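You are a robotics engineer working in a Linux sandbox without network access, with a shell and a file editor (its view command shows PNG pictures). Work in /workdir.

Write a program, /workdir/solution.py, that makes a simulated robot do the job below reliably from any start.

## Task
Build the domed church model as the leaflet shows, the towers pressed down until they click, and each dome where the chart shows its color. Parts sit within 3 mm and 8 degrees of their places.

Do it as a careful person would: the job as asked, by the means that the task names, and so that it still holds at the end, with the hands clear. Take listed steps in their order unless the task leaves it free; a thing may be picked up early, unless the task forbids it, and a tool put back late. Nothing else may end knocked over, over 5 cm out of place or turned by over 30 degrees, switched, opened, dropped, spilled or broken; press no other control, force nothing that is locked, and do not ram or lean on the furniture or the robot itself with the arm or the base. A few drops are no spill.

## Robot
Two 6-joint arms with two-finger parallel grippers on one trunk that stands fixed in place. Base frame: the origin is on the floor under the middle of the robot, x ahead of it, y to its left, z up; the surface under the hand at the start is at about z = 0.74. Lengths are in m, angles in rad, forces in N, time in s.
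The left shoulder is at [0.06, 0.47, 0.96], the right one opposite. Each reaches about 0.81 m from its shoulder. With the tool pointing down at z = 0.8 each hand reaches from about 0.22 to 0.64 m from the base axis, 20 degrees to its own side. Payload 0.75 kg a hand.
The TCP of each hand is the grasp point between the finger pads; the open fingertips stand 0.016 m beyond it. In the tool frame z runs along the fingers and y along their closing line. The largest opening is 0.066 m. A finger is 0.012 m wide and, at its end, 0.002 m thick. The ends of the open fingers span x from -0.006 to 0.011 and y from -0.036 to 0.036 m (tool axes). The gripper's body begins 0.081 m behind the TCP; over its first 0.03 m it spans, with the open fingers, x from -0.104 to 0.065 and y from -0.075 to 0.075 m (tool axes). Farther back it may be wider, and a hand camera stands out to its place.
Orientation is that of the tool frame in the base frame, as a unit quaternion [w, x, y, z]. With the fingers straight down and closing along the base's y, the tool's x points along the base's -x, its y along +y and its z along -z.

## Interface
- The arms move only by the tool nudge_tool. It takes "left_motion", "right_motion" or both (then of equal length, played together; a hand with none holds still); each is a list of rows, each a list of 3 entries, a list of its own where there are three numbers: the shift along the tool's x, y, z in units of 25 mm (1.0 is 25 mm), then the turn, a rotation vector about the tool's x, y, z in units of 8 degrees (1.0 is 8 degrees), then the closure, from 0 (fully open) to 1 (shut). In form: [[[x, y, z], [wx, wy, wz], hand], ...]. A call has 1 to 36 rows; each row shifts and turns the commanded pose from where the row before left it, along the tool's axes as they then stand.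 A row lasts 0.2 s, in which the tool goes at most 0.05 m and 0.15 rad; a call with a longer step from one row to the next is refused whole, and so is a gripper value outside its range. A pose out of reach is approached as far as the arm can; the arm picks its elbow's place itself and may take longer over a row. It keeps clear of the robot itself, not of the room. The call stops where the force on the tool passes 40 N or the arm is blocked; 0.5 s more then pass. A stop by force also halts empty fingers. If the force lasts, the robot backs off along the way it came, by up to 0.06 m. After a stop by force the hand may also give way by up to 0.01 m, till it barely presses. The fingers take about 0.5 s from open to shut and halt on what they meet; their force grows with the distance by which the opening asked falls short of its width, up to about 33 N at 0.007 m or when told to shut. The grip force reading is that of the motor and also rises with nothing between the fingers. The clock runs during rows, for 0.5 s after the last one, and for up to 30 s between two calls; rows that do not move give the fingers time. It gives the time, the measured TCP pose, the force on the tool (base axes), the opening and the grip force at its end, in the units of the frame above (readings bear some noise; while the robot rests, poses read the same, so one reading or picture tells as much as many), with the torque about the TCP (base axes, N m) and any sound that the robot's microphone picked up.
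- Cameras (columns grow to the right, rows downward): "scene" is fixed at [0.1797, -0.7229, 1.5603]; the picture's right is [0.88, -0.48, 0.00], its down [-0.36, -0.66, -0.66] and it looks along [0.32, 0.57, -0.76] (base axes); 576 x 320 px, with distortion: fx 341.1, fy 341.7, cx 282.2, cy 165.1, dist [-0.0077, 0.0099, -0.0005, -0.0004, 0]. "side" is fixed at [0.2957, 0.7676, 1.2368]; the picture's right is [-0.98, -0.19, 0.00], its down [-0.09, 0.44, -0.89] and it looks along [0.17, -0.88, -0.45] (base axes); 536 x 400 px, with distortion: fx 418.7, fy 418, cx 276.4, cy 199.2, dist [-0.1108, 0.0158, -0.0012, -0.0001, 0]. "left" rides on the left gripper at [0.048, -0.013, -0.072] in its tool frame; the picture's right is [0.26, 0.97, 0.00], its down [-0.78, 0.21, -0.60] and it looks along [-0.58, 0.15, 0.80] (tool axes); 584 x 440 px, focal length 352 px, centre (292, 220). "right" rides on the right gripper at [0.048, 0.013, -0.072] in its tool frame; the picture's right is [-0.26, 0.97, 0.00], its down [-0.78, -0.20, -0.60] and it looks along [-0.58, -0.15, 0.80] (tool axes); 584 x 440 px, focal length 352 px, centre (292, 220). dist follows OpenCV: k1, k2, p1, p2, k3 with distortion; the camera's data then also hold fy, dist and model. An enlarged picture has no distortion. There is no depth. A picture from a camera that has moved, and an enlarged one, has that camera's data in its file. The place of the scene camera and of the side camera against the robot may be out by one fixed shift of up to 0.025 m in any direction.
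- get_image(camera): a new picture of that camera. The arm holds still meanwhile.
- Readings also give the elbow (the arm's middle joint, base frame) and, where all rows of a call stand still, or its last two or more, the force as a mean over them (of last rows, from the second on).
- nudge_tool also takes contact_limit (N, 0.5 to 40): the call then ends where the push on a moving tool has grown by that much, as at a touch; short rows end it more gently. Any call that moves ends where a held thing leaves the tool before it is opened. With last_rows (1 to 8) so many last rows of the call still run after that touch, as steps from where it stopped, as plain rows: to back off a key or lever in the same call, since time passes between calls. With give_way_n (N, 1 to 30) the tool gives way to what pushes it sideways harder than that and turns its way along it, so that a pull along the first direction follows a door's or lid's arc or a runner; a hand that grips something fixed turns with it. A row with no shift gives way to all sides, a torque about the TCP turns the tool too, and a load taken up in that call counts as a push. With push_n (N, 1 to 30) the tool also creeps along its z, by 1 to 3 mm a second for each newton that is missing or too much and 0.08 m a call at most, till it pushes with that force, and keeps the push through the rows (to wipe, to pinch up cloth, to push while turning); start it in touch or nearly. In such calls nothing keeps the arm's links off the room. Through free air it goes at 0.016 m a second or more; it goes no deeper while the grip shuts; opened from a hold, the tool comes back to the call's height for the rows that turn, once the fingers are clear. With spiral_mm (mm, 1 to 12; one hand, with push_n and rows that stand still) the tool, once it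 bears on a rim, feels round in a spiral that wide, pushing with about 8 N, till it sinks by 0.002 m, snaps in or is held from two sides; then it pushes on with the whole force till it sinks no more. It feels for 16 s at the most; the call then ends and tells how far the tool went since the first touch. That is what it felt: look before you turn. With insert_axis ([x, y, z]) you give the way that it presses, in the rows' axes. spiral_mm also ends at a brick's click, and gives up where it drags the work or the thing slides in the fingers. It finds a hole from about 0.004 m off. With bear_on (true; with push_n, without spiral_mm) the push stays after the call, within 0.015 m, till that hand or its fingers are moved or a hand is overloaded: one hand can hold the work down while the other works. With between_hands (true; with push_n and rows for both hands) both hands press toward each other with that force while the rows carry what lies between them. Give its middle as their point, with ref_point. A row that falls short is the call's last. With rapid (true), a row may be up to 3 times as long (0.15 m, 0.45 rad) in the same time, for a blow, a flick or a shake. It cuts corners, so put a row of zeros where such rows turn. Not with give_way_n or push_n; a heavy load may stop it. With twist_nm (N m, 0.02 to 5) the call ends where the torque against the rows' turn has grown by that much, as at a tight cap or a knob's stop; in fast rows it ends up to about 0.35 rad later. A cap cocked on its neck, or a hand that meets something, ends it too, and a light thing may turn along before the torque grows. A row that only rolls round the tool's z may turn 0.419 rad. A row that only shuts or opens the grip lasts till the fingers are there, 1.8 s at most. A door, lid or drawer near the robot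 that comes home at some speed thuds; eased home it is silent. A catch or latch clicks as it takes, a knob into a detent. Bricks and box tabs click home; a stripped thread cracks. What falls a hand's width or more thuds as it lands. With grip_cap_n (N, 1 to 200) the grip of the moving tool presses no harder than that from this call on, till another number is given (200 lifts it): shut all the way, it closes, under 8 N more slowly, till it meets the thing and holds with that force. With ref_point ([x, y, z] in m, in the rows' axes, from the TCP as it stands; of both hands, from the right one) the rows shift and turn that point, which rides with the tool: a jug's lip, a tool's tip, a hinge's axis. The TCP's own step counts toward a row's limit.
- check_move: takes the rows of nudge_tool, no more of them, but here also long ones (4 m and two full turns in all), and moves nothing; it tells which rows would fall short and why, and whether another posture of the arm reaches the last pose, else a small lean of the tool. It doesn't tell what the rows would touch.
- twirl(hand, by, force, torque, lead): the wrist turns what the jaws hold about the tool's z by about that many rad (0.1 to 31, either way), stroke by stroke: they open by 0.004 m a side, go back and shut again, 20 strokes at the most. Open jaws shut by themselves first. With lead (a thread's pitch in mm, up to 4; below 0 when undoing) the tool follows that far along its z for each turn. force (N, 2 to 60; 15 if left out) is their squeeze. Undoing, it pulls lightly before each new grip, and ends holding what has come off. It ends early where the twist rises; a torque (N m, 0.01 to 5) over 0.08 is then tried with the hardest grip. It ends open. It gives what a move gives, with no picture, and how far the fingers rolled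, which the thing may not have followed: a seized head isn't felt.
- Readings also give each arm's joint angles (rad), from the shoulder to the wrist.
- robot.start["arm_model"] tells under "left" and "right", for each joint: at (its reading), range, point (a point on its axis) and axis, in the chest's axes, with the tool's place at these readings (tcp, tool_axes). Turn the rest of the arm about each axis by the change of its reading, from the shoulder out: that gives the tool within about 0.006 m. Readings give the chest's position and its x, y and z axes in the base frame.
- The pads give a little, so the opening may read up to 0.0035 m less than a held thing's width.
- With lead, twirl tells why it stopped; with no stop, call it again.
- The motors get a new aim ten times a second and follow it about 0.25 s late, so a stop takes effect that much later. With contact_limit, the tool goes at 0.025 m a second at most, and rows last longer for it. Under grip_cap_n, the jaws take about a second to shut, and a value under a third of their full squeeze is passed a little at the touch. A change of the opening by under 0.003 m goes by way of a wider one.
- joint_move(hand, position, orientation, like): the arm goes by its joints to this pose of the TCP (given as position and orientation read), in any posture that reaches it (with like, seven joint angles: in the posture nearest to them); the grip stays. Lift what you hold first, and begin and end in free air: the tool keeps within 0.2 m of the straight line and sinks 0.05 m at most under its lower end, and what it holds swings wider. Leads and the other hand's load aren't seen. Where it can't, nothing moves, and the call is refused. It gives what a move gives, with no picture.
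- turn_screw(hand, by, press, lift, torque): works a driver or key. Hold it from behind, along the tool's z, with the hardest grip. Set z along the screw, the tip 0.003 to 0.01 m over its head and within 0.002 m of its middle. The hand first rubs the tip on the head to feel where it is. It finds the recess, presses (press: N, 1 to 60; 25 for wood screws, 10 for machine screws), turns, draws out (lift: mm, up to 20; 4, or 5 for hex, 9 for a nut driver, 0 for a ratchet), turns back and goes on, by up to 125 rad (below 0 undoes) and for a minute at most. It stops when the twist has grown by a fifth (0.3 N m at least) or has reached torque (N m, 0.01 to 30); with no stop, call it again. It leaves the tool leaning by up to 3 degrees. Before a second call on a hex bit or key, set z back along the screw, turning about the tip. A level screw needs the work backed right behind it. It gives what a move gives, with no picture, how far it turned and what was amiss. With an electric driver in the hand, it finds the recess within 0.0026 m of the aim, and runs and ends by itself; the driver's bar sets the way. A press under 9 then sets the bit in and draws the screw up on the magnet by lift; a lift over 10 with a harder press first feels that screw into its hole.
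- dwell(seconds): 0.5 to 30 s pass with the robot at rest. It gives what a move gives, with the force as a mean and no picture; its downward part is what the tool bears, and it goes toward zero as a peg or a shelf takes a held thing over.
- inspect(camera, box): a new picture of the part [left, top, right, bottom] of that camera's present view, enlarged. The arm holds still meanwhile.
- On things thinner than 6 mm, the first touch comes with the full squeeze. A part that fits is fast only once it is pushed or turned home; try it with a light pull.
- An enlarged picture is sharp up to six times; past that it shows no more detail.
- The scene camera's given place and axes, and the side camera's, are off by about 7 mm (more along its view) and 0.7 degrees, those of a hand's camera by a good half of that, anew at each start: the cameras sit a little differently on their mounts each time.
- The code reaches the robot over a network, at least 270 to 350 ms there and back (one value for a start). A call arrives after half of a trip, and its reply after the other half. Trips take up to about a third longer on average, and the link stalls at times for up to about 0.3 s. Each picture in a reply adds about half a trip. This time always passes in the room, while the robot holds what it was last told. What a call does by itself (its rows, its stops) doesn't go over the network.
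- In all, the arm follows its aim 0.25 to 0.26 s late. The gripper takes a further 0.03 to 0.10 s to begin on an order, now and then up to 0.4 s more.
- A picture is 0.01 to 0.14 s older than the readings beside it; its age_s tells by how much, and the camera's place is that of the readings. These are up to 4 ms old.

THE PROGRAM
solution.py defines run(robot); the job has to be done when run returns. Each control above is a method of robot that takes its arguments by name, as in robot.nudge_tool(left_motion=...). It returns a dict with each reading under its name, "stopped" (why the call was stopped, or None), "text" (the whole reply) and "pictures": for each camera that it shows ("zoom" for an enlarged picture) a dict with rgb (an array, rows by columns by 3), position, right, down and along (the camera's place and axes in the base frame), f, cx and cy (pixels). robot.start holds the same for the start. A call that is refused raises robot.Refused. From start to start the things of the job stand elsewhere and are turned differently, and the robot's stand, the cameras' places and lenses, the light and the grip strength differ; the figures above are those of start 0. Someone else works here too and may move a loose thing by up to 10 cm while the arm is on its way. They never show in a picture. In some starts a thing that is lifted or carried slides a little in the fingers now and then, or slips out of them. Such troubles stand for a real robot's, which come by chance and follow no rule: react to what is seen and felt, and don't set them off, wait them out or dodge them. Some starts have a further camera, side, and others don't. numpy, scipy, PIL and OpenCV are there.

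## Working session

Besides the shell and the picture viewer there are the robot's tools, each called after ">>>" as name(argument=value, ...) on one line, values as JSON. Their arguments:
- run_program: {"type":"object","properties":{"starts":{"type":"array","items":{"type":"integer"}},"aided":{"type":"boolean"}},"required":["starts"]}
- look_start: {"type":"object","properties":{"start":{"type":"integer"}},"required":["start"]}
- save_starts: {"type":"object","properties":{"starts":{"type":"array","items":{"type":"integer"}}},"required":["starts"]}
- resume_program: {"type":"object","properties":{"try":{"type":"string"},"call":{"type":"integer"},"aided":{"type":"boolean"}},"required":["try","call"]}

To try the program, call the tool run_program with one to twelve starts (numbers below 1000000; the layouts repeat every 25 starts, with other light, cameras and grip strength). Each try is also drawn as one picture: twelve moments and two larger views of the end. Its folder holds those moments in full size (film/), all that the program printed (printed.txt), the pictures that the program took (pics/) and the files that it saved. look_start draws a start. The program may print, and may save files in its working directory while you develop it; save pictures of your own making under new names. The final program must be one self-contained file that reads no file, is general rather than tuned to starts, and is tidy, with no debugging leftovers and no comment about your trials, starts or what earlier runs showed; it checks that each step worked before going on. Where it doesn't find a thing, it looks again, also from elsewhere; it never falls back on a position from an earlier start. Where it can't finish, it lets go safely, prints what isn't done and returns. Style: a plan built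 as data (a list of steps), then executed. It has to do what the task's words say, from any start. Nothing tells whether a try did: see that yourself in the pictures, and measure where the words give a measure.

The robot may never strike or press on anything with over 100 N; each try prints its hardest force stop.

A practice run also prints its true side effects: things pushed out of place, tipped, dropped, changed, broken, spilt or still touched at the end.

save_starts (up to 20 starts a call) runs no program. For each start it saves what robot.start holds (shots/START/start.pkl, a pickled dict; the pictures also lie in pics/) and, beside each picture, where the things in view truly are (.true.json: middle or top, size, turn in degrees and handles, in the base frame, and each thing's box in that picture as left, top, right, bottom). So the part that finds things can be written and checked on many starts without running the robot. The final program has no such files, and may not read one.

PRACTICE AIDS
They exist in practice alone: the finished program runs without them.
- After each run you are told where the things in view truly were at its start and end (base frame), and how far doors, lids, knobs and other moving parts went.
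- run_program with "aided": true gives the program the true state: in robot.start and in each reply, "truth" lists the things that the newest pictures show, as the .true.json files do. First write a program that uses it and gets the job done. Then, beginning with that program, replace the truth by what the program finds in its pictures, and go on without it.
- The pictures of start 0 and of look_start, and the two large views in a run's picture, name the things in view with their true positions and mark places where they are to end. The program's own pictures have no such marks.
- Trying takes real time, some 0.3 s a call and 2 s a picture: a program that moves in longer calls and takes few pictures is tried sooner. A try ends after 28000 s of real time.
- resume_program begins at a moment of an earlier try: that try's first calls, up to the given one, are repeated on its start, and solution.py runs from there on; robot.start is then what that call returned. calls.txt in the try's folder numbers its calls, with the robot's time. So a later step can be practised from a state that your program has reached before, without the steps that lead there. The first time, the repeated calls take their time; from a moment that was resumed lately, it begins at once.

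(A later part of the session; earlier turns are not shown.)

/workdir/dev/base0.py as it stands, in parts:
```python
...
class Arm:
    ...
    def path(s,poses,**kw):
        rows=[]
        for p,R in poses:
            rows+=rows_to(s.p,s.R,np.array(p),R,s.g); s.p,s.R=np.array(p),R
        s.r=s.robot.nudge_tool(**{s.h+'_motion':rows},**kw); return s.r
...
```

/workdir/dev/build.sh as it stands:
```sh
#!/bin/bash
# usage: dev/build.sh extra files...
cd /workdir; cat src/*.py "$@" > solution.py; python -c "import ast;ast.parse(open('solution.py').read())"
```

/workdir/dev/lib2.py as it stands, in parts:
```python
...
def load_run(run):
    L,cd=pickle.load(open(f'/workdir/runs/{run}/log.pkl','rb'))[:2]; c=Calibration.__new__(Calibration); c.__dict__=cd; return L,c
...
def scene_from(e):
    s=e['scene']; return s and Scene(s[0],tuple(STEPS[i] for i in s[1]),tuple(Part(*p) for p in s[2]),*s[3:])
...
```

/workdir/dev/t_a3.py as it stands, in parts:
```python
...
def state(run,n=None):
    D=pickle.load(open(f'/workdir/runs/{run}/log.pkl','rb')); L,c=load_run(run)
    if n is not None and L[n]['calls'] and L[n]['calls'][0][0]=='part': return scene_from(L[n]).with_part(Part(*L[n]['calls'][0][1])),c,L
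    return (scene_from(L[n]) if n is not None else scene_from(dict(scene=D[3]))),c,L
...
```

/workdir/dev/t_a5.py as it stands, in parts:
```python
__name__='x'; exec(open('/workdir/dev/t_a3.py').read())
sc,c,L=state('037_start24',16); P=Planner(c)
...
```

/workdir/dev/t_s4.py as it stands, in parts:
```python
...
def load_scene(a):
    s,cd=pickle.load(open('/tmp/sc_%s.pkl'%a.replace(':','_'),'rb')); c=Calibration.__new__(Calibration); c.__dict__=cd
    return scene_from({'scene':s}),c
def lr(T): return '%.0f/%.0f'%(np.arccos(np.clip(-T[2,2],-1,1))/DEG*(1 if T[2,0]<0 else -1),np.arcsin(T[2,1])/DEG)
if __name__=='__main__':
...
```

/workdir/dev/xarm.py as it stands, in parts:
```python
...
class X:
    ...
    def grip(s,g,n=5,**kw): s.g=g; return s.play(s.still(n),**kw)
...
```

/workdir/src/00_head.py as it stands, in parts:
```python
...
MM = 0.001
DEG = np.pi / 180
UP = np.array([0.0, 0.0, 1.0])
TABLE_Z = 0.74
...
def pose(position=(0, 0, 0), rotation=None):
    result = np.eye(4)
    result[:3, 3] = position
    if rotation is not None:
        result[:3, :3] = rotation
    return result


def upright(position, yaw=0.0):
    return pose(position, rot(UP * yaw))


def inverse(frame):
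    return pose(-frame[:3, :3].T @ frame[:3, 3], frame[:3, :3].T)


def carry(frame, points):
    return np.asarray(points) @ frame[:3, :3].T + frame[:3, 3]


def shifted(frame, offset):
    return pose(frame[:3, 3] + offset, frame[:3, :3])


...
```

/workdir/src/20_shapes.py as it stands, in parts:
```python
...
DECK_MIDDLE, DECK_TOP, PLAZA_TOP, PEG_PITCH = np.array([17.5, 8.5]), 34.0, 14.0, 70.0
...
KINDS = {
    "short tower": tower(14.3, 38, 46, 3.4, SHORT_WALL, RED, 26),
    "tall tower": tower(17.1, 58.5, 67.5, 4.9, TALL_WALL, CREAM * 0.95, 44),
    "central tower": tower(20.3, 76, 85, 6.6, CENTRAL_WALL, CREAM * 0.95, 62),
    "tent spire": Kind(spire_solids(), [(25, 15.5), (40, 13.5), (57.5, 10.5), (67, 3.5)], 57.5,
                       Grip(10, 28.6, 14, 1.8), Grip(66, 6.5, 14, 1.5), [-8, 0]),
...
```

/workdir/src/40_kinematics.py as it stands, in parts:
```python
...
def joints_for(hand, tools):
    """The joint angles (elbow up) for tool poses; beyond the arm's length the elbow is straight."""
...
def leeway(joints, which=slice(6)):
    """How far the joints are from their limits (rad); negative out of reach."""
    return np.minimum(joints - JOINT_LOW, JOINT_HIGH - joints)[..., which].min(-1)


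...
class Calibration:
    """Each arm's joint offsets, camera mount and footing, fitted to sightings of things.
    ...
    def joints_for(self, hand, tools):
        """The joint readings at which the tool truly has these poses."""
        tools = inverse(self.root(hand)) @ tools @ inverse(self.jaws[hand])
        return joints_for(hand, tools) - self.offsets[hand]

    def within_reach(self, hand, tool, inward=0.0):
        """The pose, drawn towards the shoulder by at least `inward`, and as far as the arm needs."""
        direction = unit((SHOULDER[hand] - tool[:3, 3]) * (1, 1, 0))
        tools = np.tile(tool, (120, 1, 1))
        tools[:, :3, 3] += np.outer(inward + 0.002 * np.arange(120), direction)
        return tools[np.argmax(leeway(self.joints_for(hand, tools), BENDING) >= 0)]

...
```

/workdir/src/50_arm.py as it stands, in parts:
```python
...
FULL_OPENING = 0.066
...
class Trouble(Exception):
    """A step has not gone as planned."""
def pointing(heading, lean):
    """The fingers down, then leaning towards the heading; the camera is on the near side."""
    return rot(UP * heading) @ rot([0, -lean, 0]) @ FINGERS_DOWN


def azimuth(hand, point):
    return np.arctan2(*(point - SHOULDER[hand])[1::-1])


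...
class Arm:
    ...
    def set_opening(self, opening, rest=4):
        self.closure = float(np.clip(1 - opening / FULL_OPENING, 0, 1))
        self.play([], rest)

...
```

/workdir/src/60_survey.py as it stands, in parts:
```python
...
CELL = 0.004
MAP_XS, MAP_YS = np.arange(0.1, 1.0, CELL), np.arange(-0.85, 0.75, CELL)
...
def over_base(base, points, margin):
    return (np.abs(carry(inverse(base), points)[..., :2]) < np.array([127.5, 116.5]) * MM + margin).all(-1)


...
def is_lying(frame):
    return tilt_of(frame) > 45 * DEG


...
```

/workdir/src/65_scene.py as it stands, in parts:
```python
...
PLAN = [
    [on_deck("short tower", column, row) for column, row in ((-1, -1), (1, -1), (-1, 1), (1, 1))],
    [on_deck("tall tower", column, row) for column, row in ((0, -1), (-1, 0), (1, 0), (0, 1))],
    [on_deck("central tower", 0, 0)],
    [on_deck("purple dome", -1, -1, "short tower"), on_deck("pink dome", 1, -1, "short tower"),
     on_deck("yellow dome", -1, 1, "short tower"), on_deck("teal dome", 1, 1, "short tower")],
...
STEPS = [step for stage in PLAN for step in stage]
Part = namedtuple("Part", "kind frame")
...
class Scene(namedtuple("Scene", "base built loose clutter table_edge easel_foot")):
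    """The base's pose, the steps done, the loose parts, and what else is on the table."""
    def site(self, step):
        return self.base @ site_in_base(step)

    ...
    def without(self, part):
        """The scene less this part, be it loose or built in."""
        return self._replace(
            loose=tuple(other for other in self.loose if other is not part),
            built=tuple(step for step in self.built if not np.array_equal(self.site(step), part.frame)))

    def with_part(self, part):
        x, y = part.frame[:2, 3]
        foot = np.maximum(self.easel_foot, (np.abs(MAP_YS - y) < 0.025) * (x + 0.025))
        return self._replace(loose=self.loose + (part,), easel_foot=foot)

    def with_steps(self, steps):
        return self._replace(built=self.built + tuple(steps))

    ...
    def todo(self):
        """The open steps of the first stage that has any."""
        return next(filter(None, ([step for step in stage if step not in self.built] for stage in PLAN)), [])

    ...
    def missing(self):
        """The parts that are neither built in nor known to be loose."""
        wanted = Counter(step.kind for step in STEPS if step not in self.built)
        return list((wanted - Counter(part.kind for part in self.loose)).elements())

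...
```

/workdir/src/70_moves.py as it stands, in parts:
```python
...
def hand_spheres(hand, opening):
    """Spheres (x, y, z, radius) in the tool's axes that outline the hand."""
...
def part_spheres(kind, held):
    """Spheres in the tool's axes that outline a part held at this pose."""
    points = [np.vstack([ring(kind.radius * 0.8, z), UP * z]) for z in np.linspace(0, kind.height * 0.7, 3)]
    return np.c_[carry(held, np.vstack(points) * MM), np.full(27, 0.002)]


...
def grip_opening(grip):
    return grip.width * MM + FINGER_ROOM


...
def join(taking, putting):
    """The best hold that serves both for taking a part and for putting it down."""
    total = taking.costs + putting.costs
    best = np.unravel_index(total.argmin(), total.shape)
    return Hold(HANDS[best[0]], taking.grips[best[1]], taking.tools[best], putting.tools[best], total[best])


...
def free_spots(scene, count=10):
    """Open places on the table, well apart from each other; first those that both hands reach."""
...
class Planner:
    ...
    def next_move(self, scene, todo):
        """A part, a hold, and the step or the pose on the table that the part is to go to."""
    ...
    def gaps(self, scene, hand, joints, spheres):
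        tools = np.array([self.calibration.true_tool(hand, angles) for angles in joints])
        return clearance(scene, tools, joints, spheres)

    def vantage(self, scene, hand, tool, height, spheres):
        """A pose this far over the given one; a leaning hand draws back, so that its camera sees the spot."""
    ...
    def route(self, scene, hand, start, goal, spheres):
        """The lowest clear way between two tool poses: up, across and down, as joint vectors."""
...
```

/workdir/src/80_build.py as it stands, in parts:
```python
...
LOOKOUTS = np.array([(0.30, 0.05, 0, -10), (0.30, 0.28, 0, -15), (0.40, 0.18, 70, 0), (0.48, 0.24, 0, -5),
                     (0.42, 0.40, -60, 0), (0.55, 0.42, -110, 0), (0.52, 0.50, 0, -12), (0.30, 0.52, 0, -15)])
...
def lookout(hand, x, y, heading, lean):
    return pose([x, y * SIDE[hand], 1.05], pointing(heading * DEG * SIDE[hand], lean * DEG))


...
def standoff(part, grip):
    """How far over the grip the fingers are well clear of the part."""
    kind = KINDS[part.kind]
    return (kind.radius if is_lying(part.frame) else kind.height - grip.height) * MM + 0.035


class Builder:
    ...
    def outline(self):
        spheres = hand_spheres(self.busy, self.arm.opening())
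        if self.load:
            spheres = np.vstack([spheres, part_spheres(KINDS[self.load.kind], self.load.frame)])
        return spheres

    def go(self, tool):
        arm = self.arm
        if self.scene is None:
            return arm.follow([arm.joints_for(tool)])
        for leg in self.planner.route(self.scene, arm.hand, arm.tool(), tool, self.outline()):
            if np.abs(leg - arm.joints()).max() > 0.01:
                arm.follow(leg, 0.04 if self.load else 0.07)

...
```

View /workdir/pics/m.png

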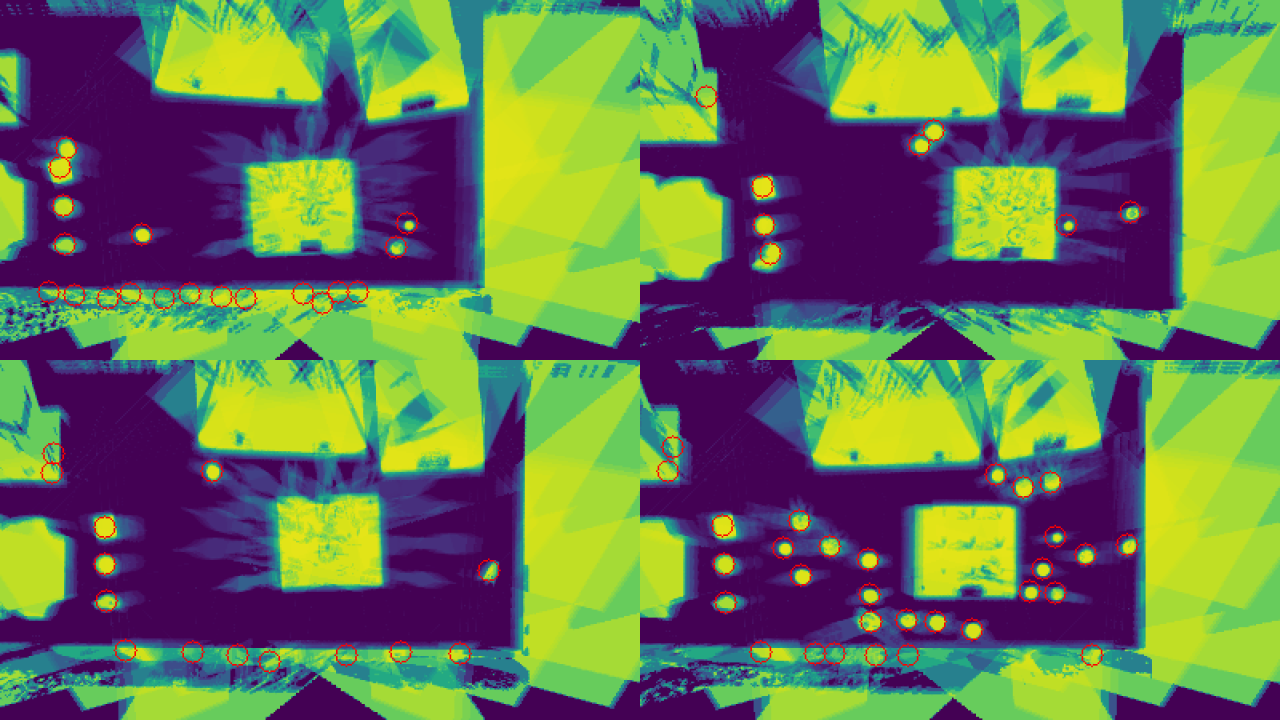

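```bash
cd /workdir; cat > dev/t_a6.py <<'E'
__name__='x'; exec(open('/workdir/dev/t_a3.py').read())
def load_scene(a):
    s,cd=pickle.load(open('/tmp/sc_%s.pkl'%a.replace(':','_'),'rb')); c=Calibration.__new__(Calibration); c.__dict__=cd
    return scene_from({'scene':s}),c
def lean_roll(T): return '%.0f/%.0f'%(np.arccos(np.clip(-T[2,2],-1,1))/DEG*(1 if T[2,0]<0 else -1),np.arcsin(T[2,1])/DEG)
def sim(sc,c,tag,verbose=False,hook=None):
    P=Planner(c); txt=[]; t=time.process_time(); k=0; worst=0; ok=True
    sc=functools.reduce(Scene.with_part,sc.loose,sc._replace(loose=()))
    for name in sc.missing(): sc=sc.with_part(Part(name,upright(next(free_spots(sc)))))
    try:
        while todo:=sc.todo():
            t1=time.process_time(); m=P.next_move(sc,todo); worst=max(worst,time.process_time()-t1); k+=1
            if k>45: raise Trouble('LOOP')
            if hook and (new:=hook(sc,m,k)): sc=new; continue
            h=m.hold; step=isinstance(m.goal,Step)
            a=m.part.frame@h.take; b=(sc.site(m.goal) if step else m.goal)@h.put; s2=sc.without(m.part); K=KINDS[m.part.kind]
            S=hand_spheres(h.hand,grip_opening(h.grip)); g=[P.gaps(s2,h.hand,c.joints_for(h.hand,T[None]),S)[0]/MM for T in (a,b)]
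            va=P.vantage(s2,h.hand,a,standoff(m.part,h.grip),S); P.route(sc,h.hand,lookout(h.hand,*LOOKOUTS[-1]),va,S)
            SL=np.vstack([hand_spheres(h.hand,h.grip.width*MM),part_spheres(K,inverse(h.take))]); vb=P.vantage(s2,h.hand,b,.052,SL); P.route(s2,h.hand,c.within_reach(h.hand,shifted(a,UP*.03)),vb,SL)
            if h.cost>3.5 or h.grip is K.tip or min(g)<6 or abs(a[2,1])>.05 or verbose and (not step or is_lying(m.part.frame)): txt.append('%s%s%s%s%s %s %s gaps %.0f,%.0f c%.1f'%(m.part.kind[:5],'(built)'*(len(s2.built)<len(sc.built)),'(lying)'*int(is_lying(m.part.frame)),'' if step else '>L' if is_lying(m.goal) else '>T',' TIP'*(h.grip is K.tip),h.hand[0],lean_roll(a),*g,h.cost))
            sc=s2.with_steps([m.goal]) if step else s2.with_part(Part(m.part.kind,m.goal))
    except Trouble as e: txt.append('TROUBLE '+str(e)); ok=False
    print(tag,'moves',k,'%.0fs (worst %.0f)'%(time.process_time()-t,worst),'; '.join(txt),flush=True)
    return ok,sc
if sys.argv[0].endswith('t_a6.py'):
  for a in sys.argv[1:]:
    if a.startswith('s'): sim(*load_scene(a[1:]),a,True)
    else:
        run,n=a.split(':'); sc,c,L=state(run,int(n)); sim(sc,c,a)
E
(timeout 570 python dev/t_a6.py s040_start49:33 s041_start42:114 s041_start47:154 s041_start48:121 s041_start34:144 > /tmp/o1.txt 2>&1 &) ; timeout 560 python dev/t_a6.py s041_start1:159 s041_start2:161 s041_start6:151 s041_start8:100 > /tmp/o2.txt 2>&1; sleep 15; cat /tmp/o1.txt /tmp/o2.txt
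```

```text
s040_start49:33 moves 28 67s (worst 5) short(lying)>T TIP r -34/0 gaps 9,27 c4.3; tall >T l -0/0 gaps 34,36 c0.1; tall >T l -0/0 gaps 40,36 c0.0; centr>T l -0/0 gaps 26,58 c0.0; yello>T TIP r 50/0 gaps 3,38 c6.1; yello r 40/0 gaps 13,11 c3.5; teal >T l -0/0 gaps 14,14 c0.2; red d>T l -0/0 gaps 16,16 c0.1; blue >T l -0/0 gaps 16,16 c0.2; tent  r 15/0 gaps 5,5 c3.0
s041_start42:114 moves 16 37s (worst 6) tall (built)>T l 20/0 gaps 16,39 c0.7; teal (lying)>L TIP l 23/-15 gaps 4,14 c6.1; centr(lying)>T r 49/0 gaps 10,21 c2.0; teal (lying) r 42/0 gaps 5,13 c3.9; tent  r 20/0 gaps 5,5 c3.3; tree(lying) r 35/0 gaps 9,15 c3.9
s041_start47:154 moves 8 23s (worst 6) orang>T TIP l 10/0 gaps 6,40 c3.5; green(lying)>L l 4/3 gaps 8,3 c5.7; green(lying) r 37/0 gaps 9,13 c3.8; tent  r 15/0 gaps 5,5 c3.3
s041_start1:159 moves 14 30s (worst 4) centr(built)>T r -0/0 gaps 12,53 c0.3; purpl>T r -12/12 gaps 6,10 c2.8; green>T r 20/0 gaps 3,15 c2.4; red d>T l 20/0 gaps 15,15 c0.9; tent  r 20/0 gaps 5,5 c3.4
s041_start2:161 moves 13 35s (worst 9) green(built)>T r 10/0 gaps 16,16 c0.6; centr(built)>T r 25/0 gaps 11,42 c0.9; tall (built)>T r -0/0 gaps 17,40 c0.3; gold (lying)>L TIP r 23/-15 gaps 7,5 c6.2; tent (lying)>T r -43/0 gaps 6,3 c4.3; tent  r 20/0 gaps 5,5 c3.4; tree>T l 40/0 gaps 19,19 c1.6; gold (lying) r 42/0 gaps 2,11 c5.4
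s041_start6:151 moves 3 15s (worst 6) centr(built)>T r -0/0 gaps 14,30 c0.2; orang(lying)>T TIP r -26/15 gaps 3,24 c6.6; TROUBLE no grip gets the green dome to its place
s041_start8:100 moves 19 36s (worst 5) tall >T r 10/0 gaps 28,40 c0.4; centr(lying)>T l -29/0 gaps 15,23 c2.7; pink >T l -0/0 gaps 14,14 c0.2; yello>T r -0/0 gaps 14,12 c0.4; blue >T l -0/0 gaps 16,16 c0.1; tent  r 20/0 gaps 5,5 c3.5
```

```bash
cd /workdir; cat /tmp/o1.txt | cut -c1-400; ps aux | grep python | grep -v grep | head
```

```text
s040_start49:33 moves 28 67s (worst 5) short(lying)>T TIP r -34/0 gaps 9,27 c4.3; tall >T l -0/0 gaps 34,36 c0.1; tall >T l -0/0 gaps 40,36 c0.0; centr>T l -0/0 gaps 26,58 c0.0; yello>T TIP r 50/0 gaps 3,38 c6.1; yello r 40/0 gaps 13,11 c3.5; teal >T l -0/0 gaps 14,14 c0.2; red d>T l -0/0 gaps 16,16 c0.1; blue >T l -0/0 gaps 16,16 c0.2; tent  r 15/0 gaps 5,5 c3.0
s041_start42:114 moves 16 37s (worst 6) tall (built)>T l 20/0 gaps 16,39 c0.7; teal (lying)>L TIP l 23/-15 gaps 4,14 c6.1; centr(lying)>T r 49/0 gaps 10,21 c2.0; teal (lying) r 42/0 gaps 5,13 c3.9; tent  r 20/0 gaps 5,5 c3.3; tree(lying) r 35/0 gaps 9,15 c3.9
s041_start47:154 moves 8 23s (worst 6) orang>T TIP l 10/0 gaps 6,40 c3.5; green(lying)>L l 4/3 gaps 8,3 c5.7; green(lying) r 37/0 gaps 9,13 c3.8; tent  r 15/0 gaps 5,5 c3.3
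s041_start48:121 moves 9 28s (worst 10) purpl(built)>T l -0/0 gaps 15,14 c0.2; short(built)>T l 20/0 gaps 5,21 c1.8; green(lying)>T TIP l 42/0 gaps 6,22 c4.2; tent  l 15/0 gaps 5,5 c3.2
s041_start34:144 moves 15 39s (worst 5) teal (lying)>T TIP l 62/0 gaps 6,39 c4.3; purpl>T r 20/0 gaps 13,13 c1.0; yello(lying) r 42/-3 gaps 4,9 c5.5; pink (lying) l -42/0 gaps 5,13 c3.8; orang>T r -0/0 gaps 16,16 c0.1; red d>T l -0/0 gaps 16,16 c0.1; tent  r 30/0 gaps 4,4 c4.5; tree l 56/-12 gaps 14,3 c8.1
```

```bash
cd /workdir; grep -l "pop" runs/*/trace.txt | head -20; for f in $(grep -l "HEARD.*pop" runs/0[34]*/trace.txt | head -3); do echo == $f; grep -B6 -A8 "HEARD.*pop" $f | head -32; done; head -c 600 runs/040_start49/calls.txt
```

```text
runs/033_start5/trace.txt
runs/033_start7/trace.txt
runs/039_start7/trace.txt
== runs/033_start5/trace.txt
 465   #43 site (0.2 0.2 -1.0|0.2 -0.0 0.2) s0.61 n900
 470   #44 load [-0.4 -0.1 -0.5] tilt [ 0.4 -1.9 -0.2] s0.34 w27.7
 470   #44 site (-0.3 0.1 0.5|0.1 0.3 0.1) s0.57 n900
 499     descend n18 land r0.3 t-0.7 | end r1.5 t-0.1 z-9.9 | free 0.5 F7.3
 501     press 4 foot r1.5 t-0.2 z2.1 F[-7 -5 10] 
 503     press 4 foot r-0.0 t-0.1 z0.8 F[-5 -4 11] snap
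 505     HEARD pop
 505 TROUBLE the short tower does not click #44 scores [0.61, 0.34, 0.57] u [0.10999999940395355] tool [605. -84. 819.] w27.7
Setback: the short tower does not click
 507 SET DOWN [347. -80.] 
 517   #45 load [ 1.  -0.   3.3] tilt [ 0.3 -2.4 -0.2] s0.40 w27.7
 535     descend n11 land r1.0 t-0.5 | end r1.0 t-0.5 z1.7 | free 1.3 F6.2 snap pop
 542   #46 part (-1.2 -1.2 1.3|0.6 -0.2 0.4) s0.61 u0.07
 664 STOCK #62 base [529.   5.] -90 1 built 19 loose [] 6 clutter shor:0.11/5 shor:0.17/4 shor:0.19/4 tall:0.14/5 tall:0.10/5 tall:0.10/5 tall:0.15/5 cent:0.12/4 purp:0.08/5 pink:0.21/5 yell:0.07/5 teal:0.07/5 oran:0.09/5 gree:0.12/4 blue:0.16/5 red :0.15/5 tent:0.07/5 tree:0.09/5 gold:0.11/5 shor:0.17/5
 664 PICK short tower  [347. -81.] right lean -30 cost 2.0
== runs/033_start7/trace.txt
 777 MOUNT tall tower [488.   1. 774.]
 792   #55 load [ 3.1 -0.2  3.7] tilt [ 0.6  0.8 -0.2] s0.39 w33.3
 792   #55 site (0.4 0.1 1.9|0.0 0.0 -0.1) s0.50 n900
 798   #56 load [0. 0. 0.] tilt [ 0. -0. -0.] s0.38 w33.3
 798   #56 site (-0.2 -0.3 0.4|-0.1 0.1 0.0) s0.50 n900
 825     descend n22 land r0.1 t0.5 | end r1.1 t0.4 z-12.0 | free -0.5 F6.2 snap
 827     HEARD pop
 827 TROUBLE the tall tower does not click #56 scores [0.5, 0.38, 0.5] u [0.28999999165534973] tool [488.   1. 844.] w33.3
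Setback: the tall tower does not click
 829 SET DOWN [307.  80.] 
 839   #57 load [ 0.1 -0.1  0.1] tilt [ 0.4  1.2 -0.1] s0.43 w33.3
 851     descend n7 land r-1.0 t0.8 | end r-1.0 t0.8 z2.1 | free 0.6 F5.1 snap pop
 858   #58 part (-0.3 0.4 1.3|0.2 0.2 0.2) s0.52 u0.20
 961 STOCK #74 base [540.  -9.] -1 7 built 13 loose [] 8 clutter shor:0.17/5 shor:0.16/5 shor:0.12/5 shor:0.09/5 tall:0.11/5 tall:0.11/5 tall:0.09/5 cent:0.13/3 purp:0.09/4 pink:0.15/5 yell:0.05/5 teal:0.09/4 oran:0.08/5 gree:0.15/4 blue:0.15/5 red :0.15/3 tent:0.08/5 tree:0.07/5 gold:0.10/5 tall:0.13/5
 961 PICK tall tower  [307.  82.] right lean -15 cost 0.9
== runs/039_start7/trace.txt
 829     w33.3
 829   #55 load [-0.6 -0.1 -1. ] tilt [ 0.4  3.9 -0.2] s0.10 w33.3
 829   #55 site (-0.1 0.1 2.2|0.2 0.2 0.1) s0.48 n900
 834   #56 load [-0.2  0.1 -0.8] tilt [ 0.3 -0.1 -0.1] s0.09 w33.3
 834   #56 site (0.1 -0.1 -0.3|-0.1 -0.1 0.0) s0.47 n900
 843     descend n7 land r2.0 t-0.5 | end r2.0 t-0.5 z11.9 | free 13.5 F13.5 snap
 846     HEARD pop
 850   #57 load [ 1.4 -0.1 -3.8] tilt [-0.3 -3.6  0.1] s0.14 w33.3
 850   #57 site (-0.0 0.2 -0.2|0.0 -0.1 0.0) s0.46 n900
 858     descend n2 land r0.4 t0.1 | end r0.4 t0.1 z14.7 | free 10.3 F10.3 pop snap
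 861     HEARD pop
 864   #58 load [ 0.7 -0.1 -0.7] tilt [-0.2 -2.7  0.1] s0.13 w33.3
 864   #58 site (-0.6 0.4 -0.1|-0.0 -0.2 -0.0) s0.45 n900
 872     descend n2 land r1.9 t0.2 | end r1.9 t0.2 z14.9 | free 10.2 F10.2 pop snap
 876     HEARD pop
 880   #59 load [-0.1 -0.1 -1. ] tilt [ 0.1  1.8 -0. ] s0.13 w33.3
 880   #59 site (0.5 -0.3 -0.6|-0.1 -0.2 -0.1) s0.46 n900
 880     descend n1 land r4.6 t-4.2 | end r4.6 t-4.2 z27.2 | free 12.3 F12.3 snap pop
 888   #60 load [ 0.4 -0.   0.1] tilt [-0.2 -3.8  0.1] s0.13 w33.3
 888   #60 site (-0.4 0.2 -0.2|-0.1 -0.2 -0.1) s0.45 n900
 893     HEARD pop
 895     descend n1 land r0.5 t-0.5 | end r0.5 t-0.5 z14.8 | free 9.8 F9.8 pop snap
 898     HEARD pop
 902   #61 load [-1.3 -0.   2.3] tilt [ 0.   3.1 -0. ] s0.08 w33.3
 902   #61 site (0.2 -0.4 -0.3|-0.1 -0.2 -0.1) s0.46 n900
 910     descend n7 land r3.1 t-3.0 | end r3.1 t-3.0 z25.8 | free 10.6 F10.6 snap pop
 917   #62 load [ 1.2  0.1 -2.1] tilt [-0.1 -3.4  0. ] s0.12 w33.3
 917   #62 site (-0.2 0.4 -0.0|-0.2 -0.1 -0.2) s0.47 n900
 925     descend n2 land r2.3 t0.3 | end r2.3 t0.3 z14.6 | free 10.4 F10.4 pop snap
 928     HEARD pop
 932   #63 load [-0.3  0.   0.5] tilt [-0.7 -1.4  0.2] s0.10 w33.4
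 932   #63 site (-0.2 0.4 -0.0|-0.1 -0.1 -0.2) s0.46 n900
1 6.8 s nudge_tool
2 10.7 s nudge_tool
3 11.0 s get_image
4 16.8 s nudge_tool
5 17.2 s get_image
6 21.7 s nudge_tool
7 22.1 s get_image
8 26.2 s nudge_tool
9 26.6 s get_image
10 31.9 s nudge_tool
11 32.2 s get_image
12 37.1 s nudge_tool
13 37.5 s get_image
14 43.0 s nudge_tool
15 43.4 s get_image
16 49.7 s nudge_tool
17 50.1 s get_image
18 51.9 s nudge_tool
19 53.4 s nudge_tool
20 53.9 s get_image
21 59.9 s nudge_tool
22 60.3 s get_image
23 65.8 s nudge_tool
24 66.2 s get_image
25 71.1 s nudge_tool
26 71.5 s get_image
27 76.9 s nudge_tool
28 77.3 s get_image
29 81.4 s nudge_tool
30 81.8 s get_
```

```bash
cd /workdir; cat > dev/t_syn.py <<'E'
import sys; args=sys.argv[1:]; sys.argv=['x']
exec(open('/workdir/dev/t_a6.py').read())
BASES=[]
for p in sorted(glob.glob('/workdir/runs/0[34]*_start*/log.pkl')):
    run=p.split('/')[-2]
    if int(run[:3])>=36: BASES.append(run)
seen={}
for r in BASES: seen[int(r.split('start')[1])%25]=r
def first_scene(run):
    f=f'/tmp/first_{run}.pkl'
    if not os.path.exists(f):
        L,c=load_run(run); e=next(e for e in L if e['calls'] and e['calls'][0][0]=='part'); s=list(e['scene'])
        if len(s[2])<20: s[2]=s[2]+[e['calls'][0][1]]
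        pickle.dump((s,c.__dict__),open(f,'wb'))
    s,cd=pickle.load(open(f,'rb')); c=Calibration.__new__(Calibration); c.__dict__=cd; return scene_from({'scene':s}),c
def free(sc,part,xy,gap):
    r=KINDS[part.kind].radius*MM; p=np.r_[xy,TABLE_Z]
    if over_base(sc.base,p,r+gap) or xy[0]<sc.table_edge+0.05 or xy[1]<-0.52: return False
    if xy[0]>sc.easel_foot[int((xy[1]-MAP_YS[0])/CELL)]-r-gap or xy[0]>0.665: return False
    if any(np.linalg.norm(xy-o[:2])<0.03+r+gap for o in sc.clutter): return False
    return all(np.linalg.norm(xy-o.frame[:2,3])>r+KINDS[o.kind].radius*MM+gap for o in sc.loose if o is not part)
def make(seed):
    rng=np.random.default_rng(seed); run=list(seen.values())[seed%len(seen)]; sc,c=first_scene(run)
    kinds=list(rng.permutation([p.kind for p in sc.loose]))
    sc=sc._replace(loose=tuple(Part(str(k),upright(p.frame[:3,3],rng.uniform(0,7))) for k,p in zip(kinds,sc.loose)))
    sc=sc._replace(base=sc.base@upright(np.zeros(3),rng.integers(2)*np.pi+rng.normal()*DEG))
    at=int(rng.integers(1,21)); note=[]
    def hook(sc,m,k):
        if k!=at or not any(p is m.part for p in sc.loose): return None
        for _ in range(100):
            a=rng.uniform(0,7); xy=m.part.frame[:2,3]+rng.uniform(0.04,0.1)*np.array([np.cos(a),np.sin(a)])
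            if free(sc,m.part,xy,0.01):
                print('   moved',m.part.kind,(m.part.frame[:2,3]/MM).round(),(xy/MM).round(),'at',k)
                return sc.without(m.part).with_part(Part(m.part.kind,upright(np.r_[xy,TABLE_Z],rng.uniform(0,7))))
    return run,sc,c,hook
if args:
  print(len(seen),'layouts')
  for seed in range(int(args[0]),int(args[1])):
    run,sc,c,hook=make(seed); ok,end=sim(sc,c,f'{seed} {run}',hook=hook)
    if not ok: pickle.dump(((end.base,[STEPS.index(s) for s in end.built],[tuple(p) for p in end.loose],*end[3:]),c.__dict__),open(f'/tmp/sc_syn_{seed}.pkl','wb'))
E
cat > dev/exp4.py <<'E'


# ---- experiment: release parts over the base and recover (development only)
_LOST=[]; _X={}
def _drop(b,rng):
    arm=b.arm; sph=b.outline(); best=[]
    for _ in range(200):
        xy=carry(b.scene.base,np.r_[DECK_MIDDLE*MM+rng.uniform(-0.085,0.085,2),0])
        R=pointing(azimuth(b.busy,xy),rng.uniform(0,25)*DEG)
        for z in np.arange(0.8,1.0,0.005):
            T=pose(np.r_[xy[:2],z],R); j=b.calibration.joints_for(b.busy,T)
            if leeway(j)>0.02 and b.planner.gaps(b.scene,b.busy,j[None],sph)[0]>0.022: best.append(T); break
        if len(best)==2: break
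    T=min(best,key=lambda T:T[2,3])
    b.go(T); print('DROP',b.load.kind,(T[:3,3]/MM).round()); b.load=None; arm.set_opening(FULL_OPENING,rest=8); raise Trouble('dropped on purpose')
Scene.todo=lambda self: next(filter(None,([s for s in st if s not in self.built and s not in _LOST] for st in PLAN)),[])
_mis=Scene.missing
Scene.missing=lambda self: list((Counter(_mis(self))-Counter(s.kind for s in _LOST)).elements())
_ts=Builder.take_stock
def _take_stock(self):
    _ts(self)
    for name in self.scene.missing():
        st=next(s for s in STEPS if s.kind==name and s not in self.scene.built and s not in _LOST); print('LOST',name)
        _LOST.extend(s for s in STEPS if s.site[:2]==st.site[:2] and s.site[2]>=st.site[2] and s not in _LOST)
Builder.take_stock=_take_stock
_mt=Builder.mount
def _mount(self,hold,step):
    if not _X:
        st=self.arms['left'].robot.start; seed=int(abs(st['left_position'][0])*1e4)+int(abs(st['right_position'][1])*1e4)
        rng=np.random.default_rng(seed); _X.update(rng=rng,at=[] if seed==NATURAL else [int(rng.integers(1,9)),int(rng.integers(9,18))])
    if _X['at'] and len(self.scene.built)>=_X['at'][0]: _X['at'].pop(0); _drop(self,_X['rng'])
    _mt(self,hold,step)
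Builder.mount=_mount
E
ls shots | tr '\n' ' '
```

```text
0 1 10 11 12 13 14 15 16 17 18 19 2 20 21 22 23 24 25 26 27 28 29 3 30 31 32 33 34 35 36 37 38 39 4 5 6 7 8 9 
```

>>> save_starts(starts=[49])

```text
shots/49: start.pkl, pics/000_scene.true.json, pics/000_right.true.json, pics/000_left.true.json, pics/000_side.true.json
```

```bash
cd /workdir; python - <<'E'
import pickle
st=pickle.load(open('shots/49/start.pkl','rb')); seed=int(abs(st['left_position'][0])*1e4)+int(abs(st['right_position'][1])*1e4); print(seed)
s=open('dev/exp4.py').read().replace('seed==NATURAL',f'abs(seed-{seed})<=1'); open('dev/exp4.py','w').write(s)
E
dev/build.sh dev/exp4.py dev/trace.py; timeout 400 python dev/t_syn.py 0 2; (nohup nice -n 19 python dev/t_syn.py 2 100 > /tmp/syn1.txt 2>&1 &)
```

```text
4453
25 layouts
   moved blue dome [ 668. -106.] [ 665. -204.] at 11
0 037_start10 moves 26 57s (worst 7) tent  r 10/0 gaps 6,6 c2.5
   moved blue dome [ 452. -340.] [ 521. -320.] at 16
1 037_start13 moves 24 57s (worst 5) short>T TIP r 45/0 gaps 20,21 c3.8; tent  l 25/0 gaps 5,5 c4.0
```

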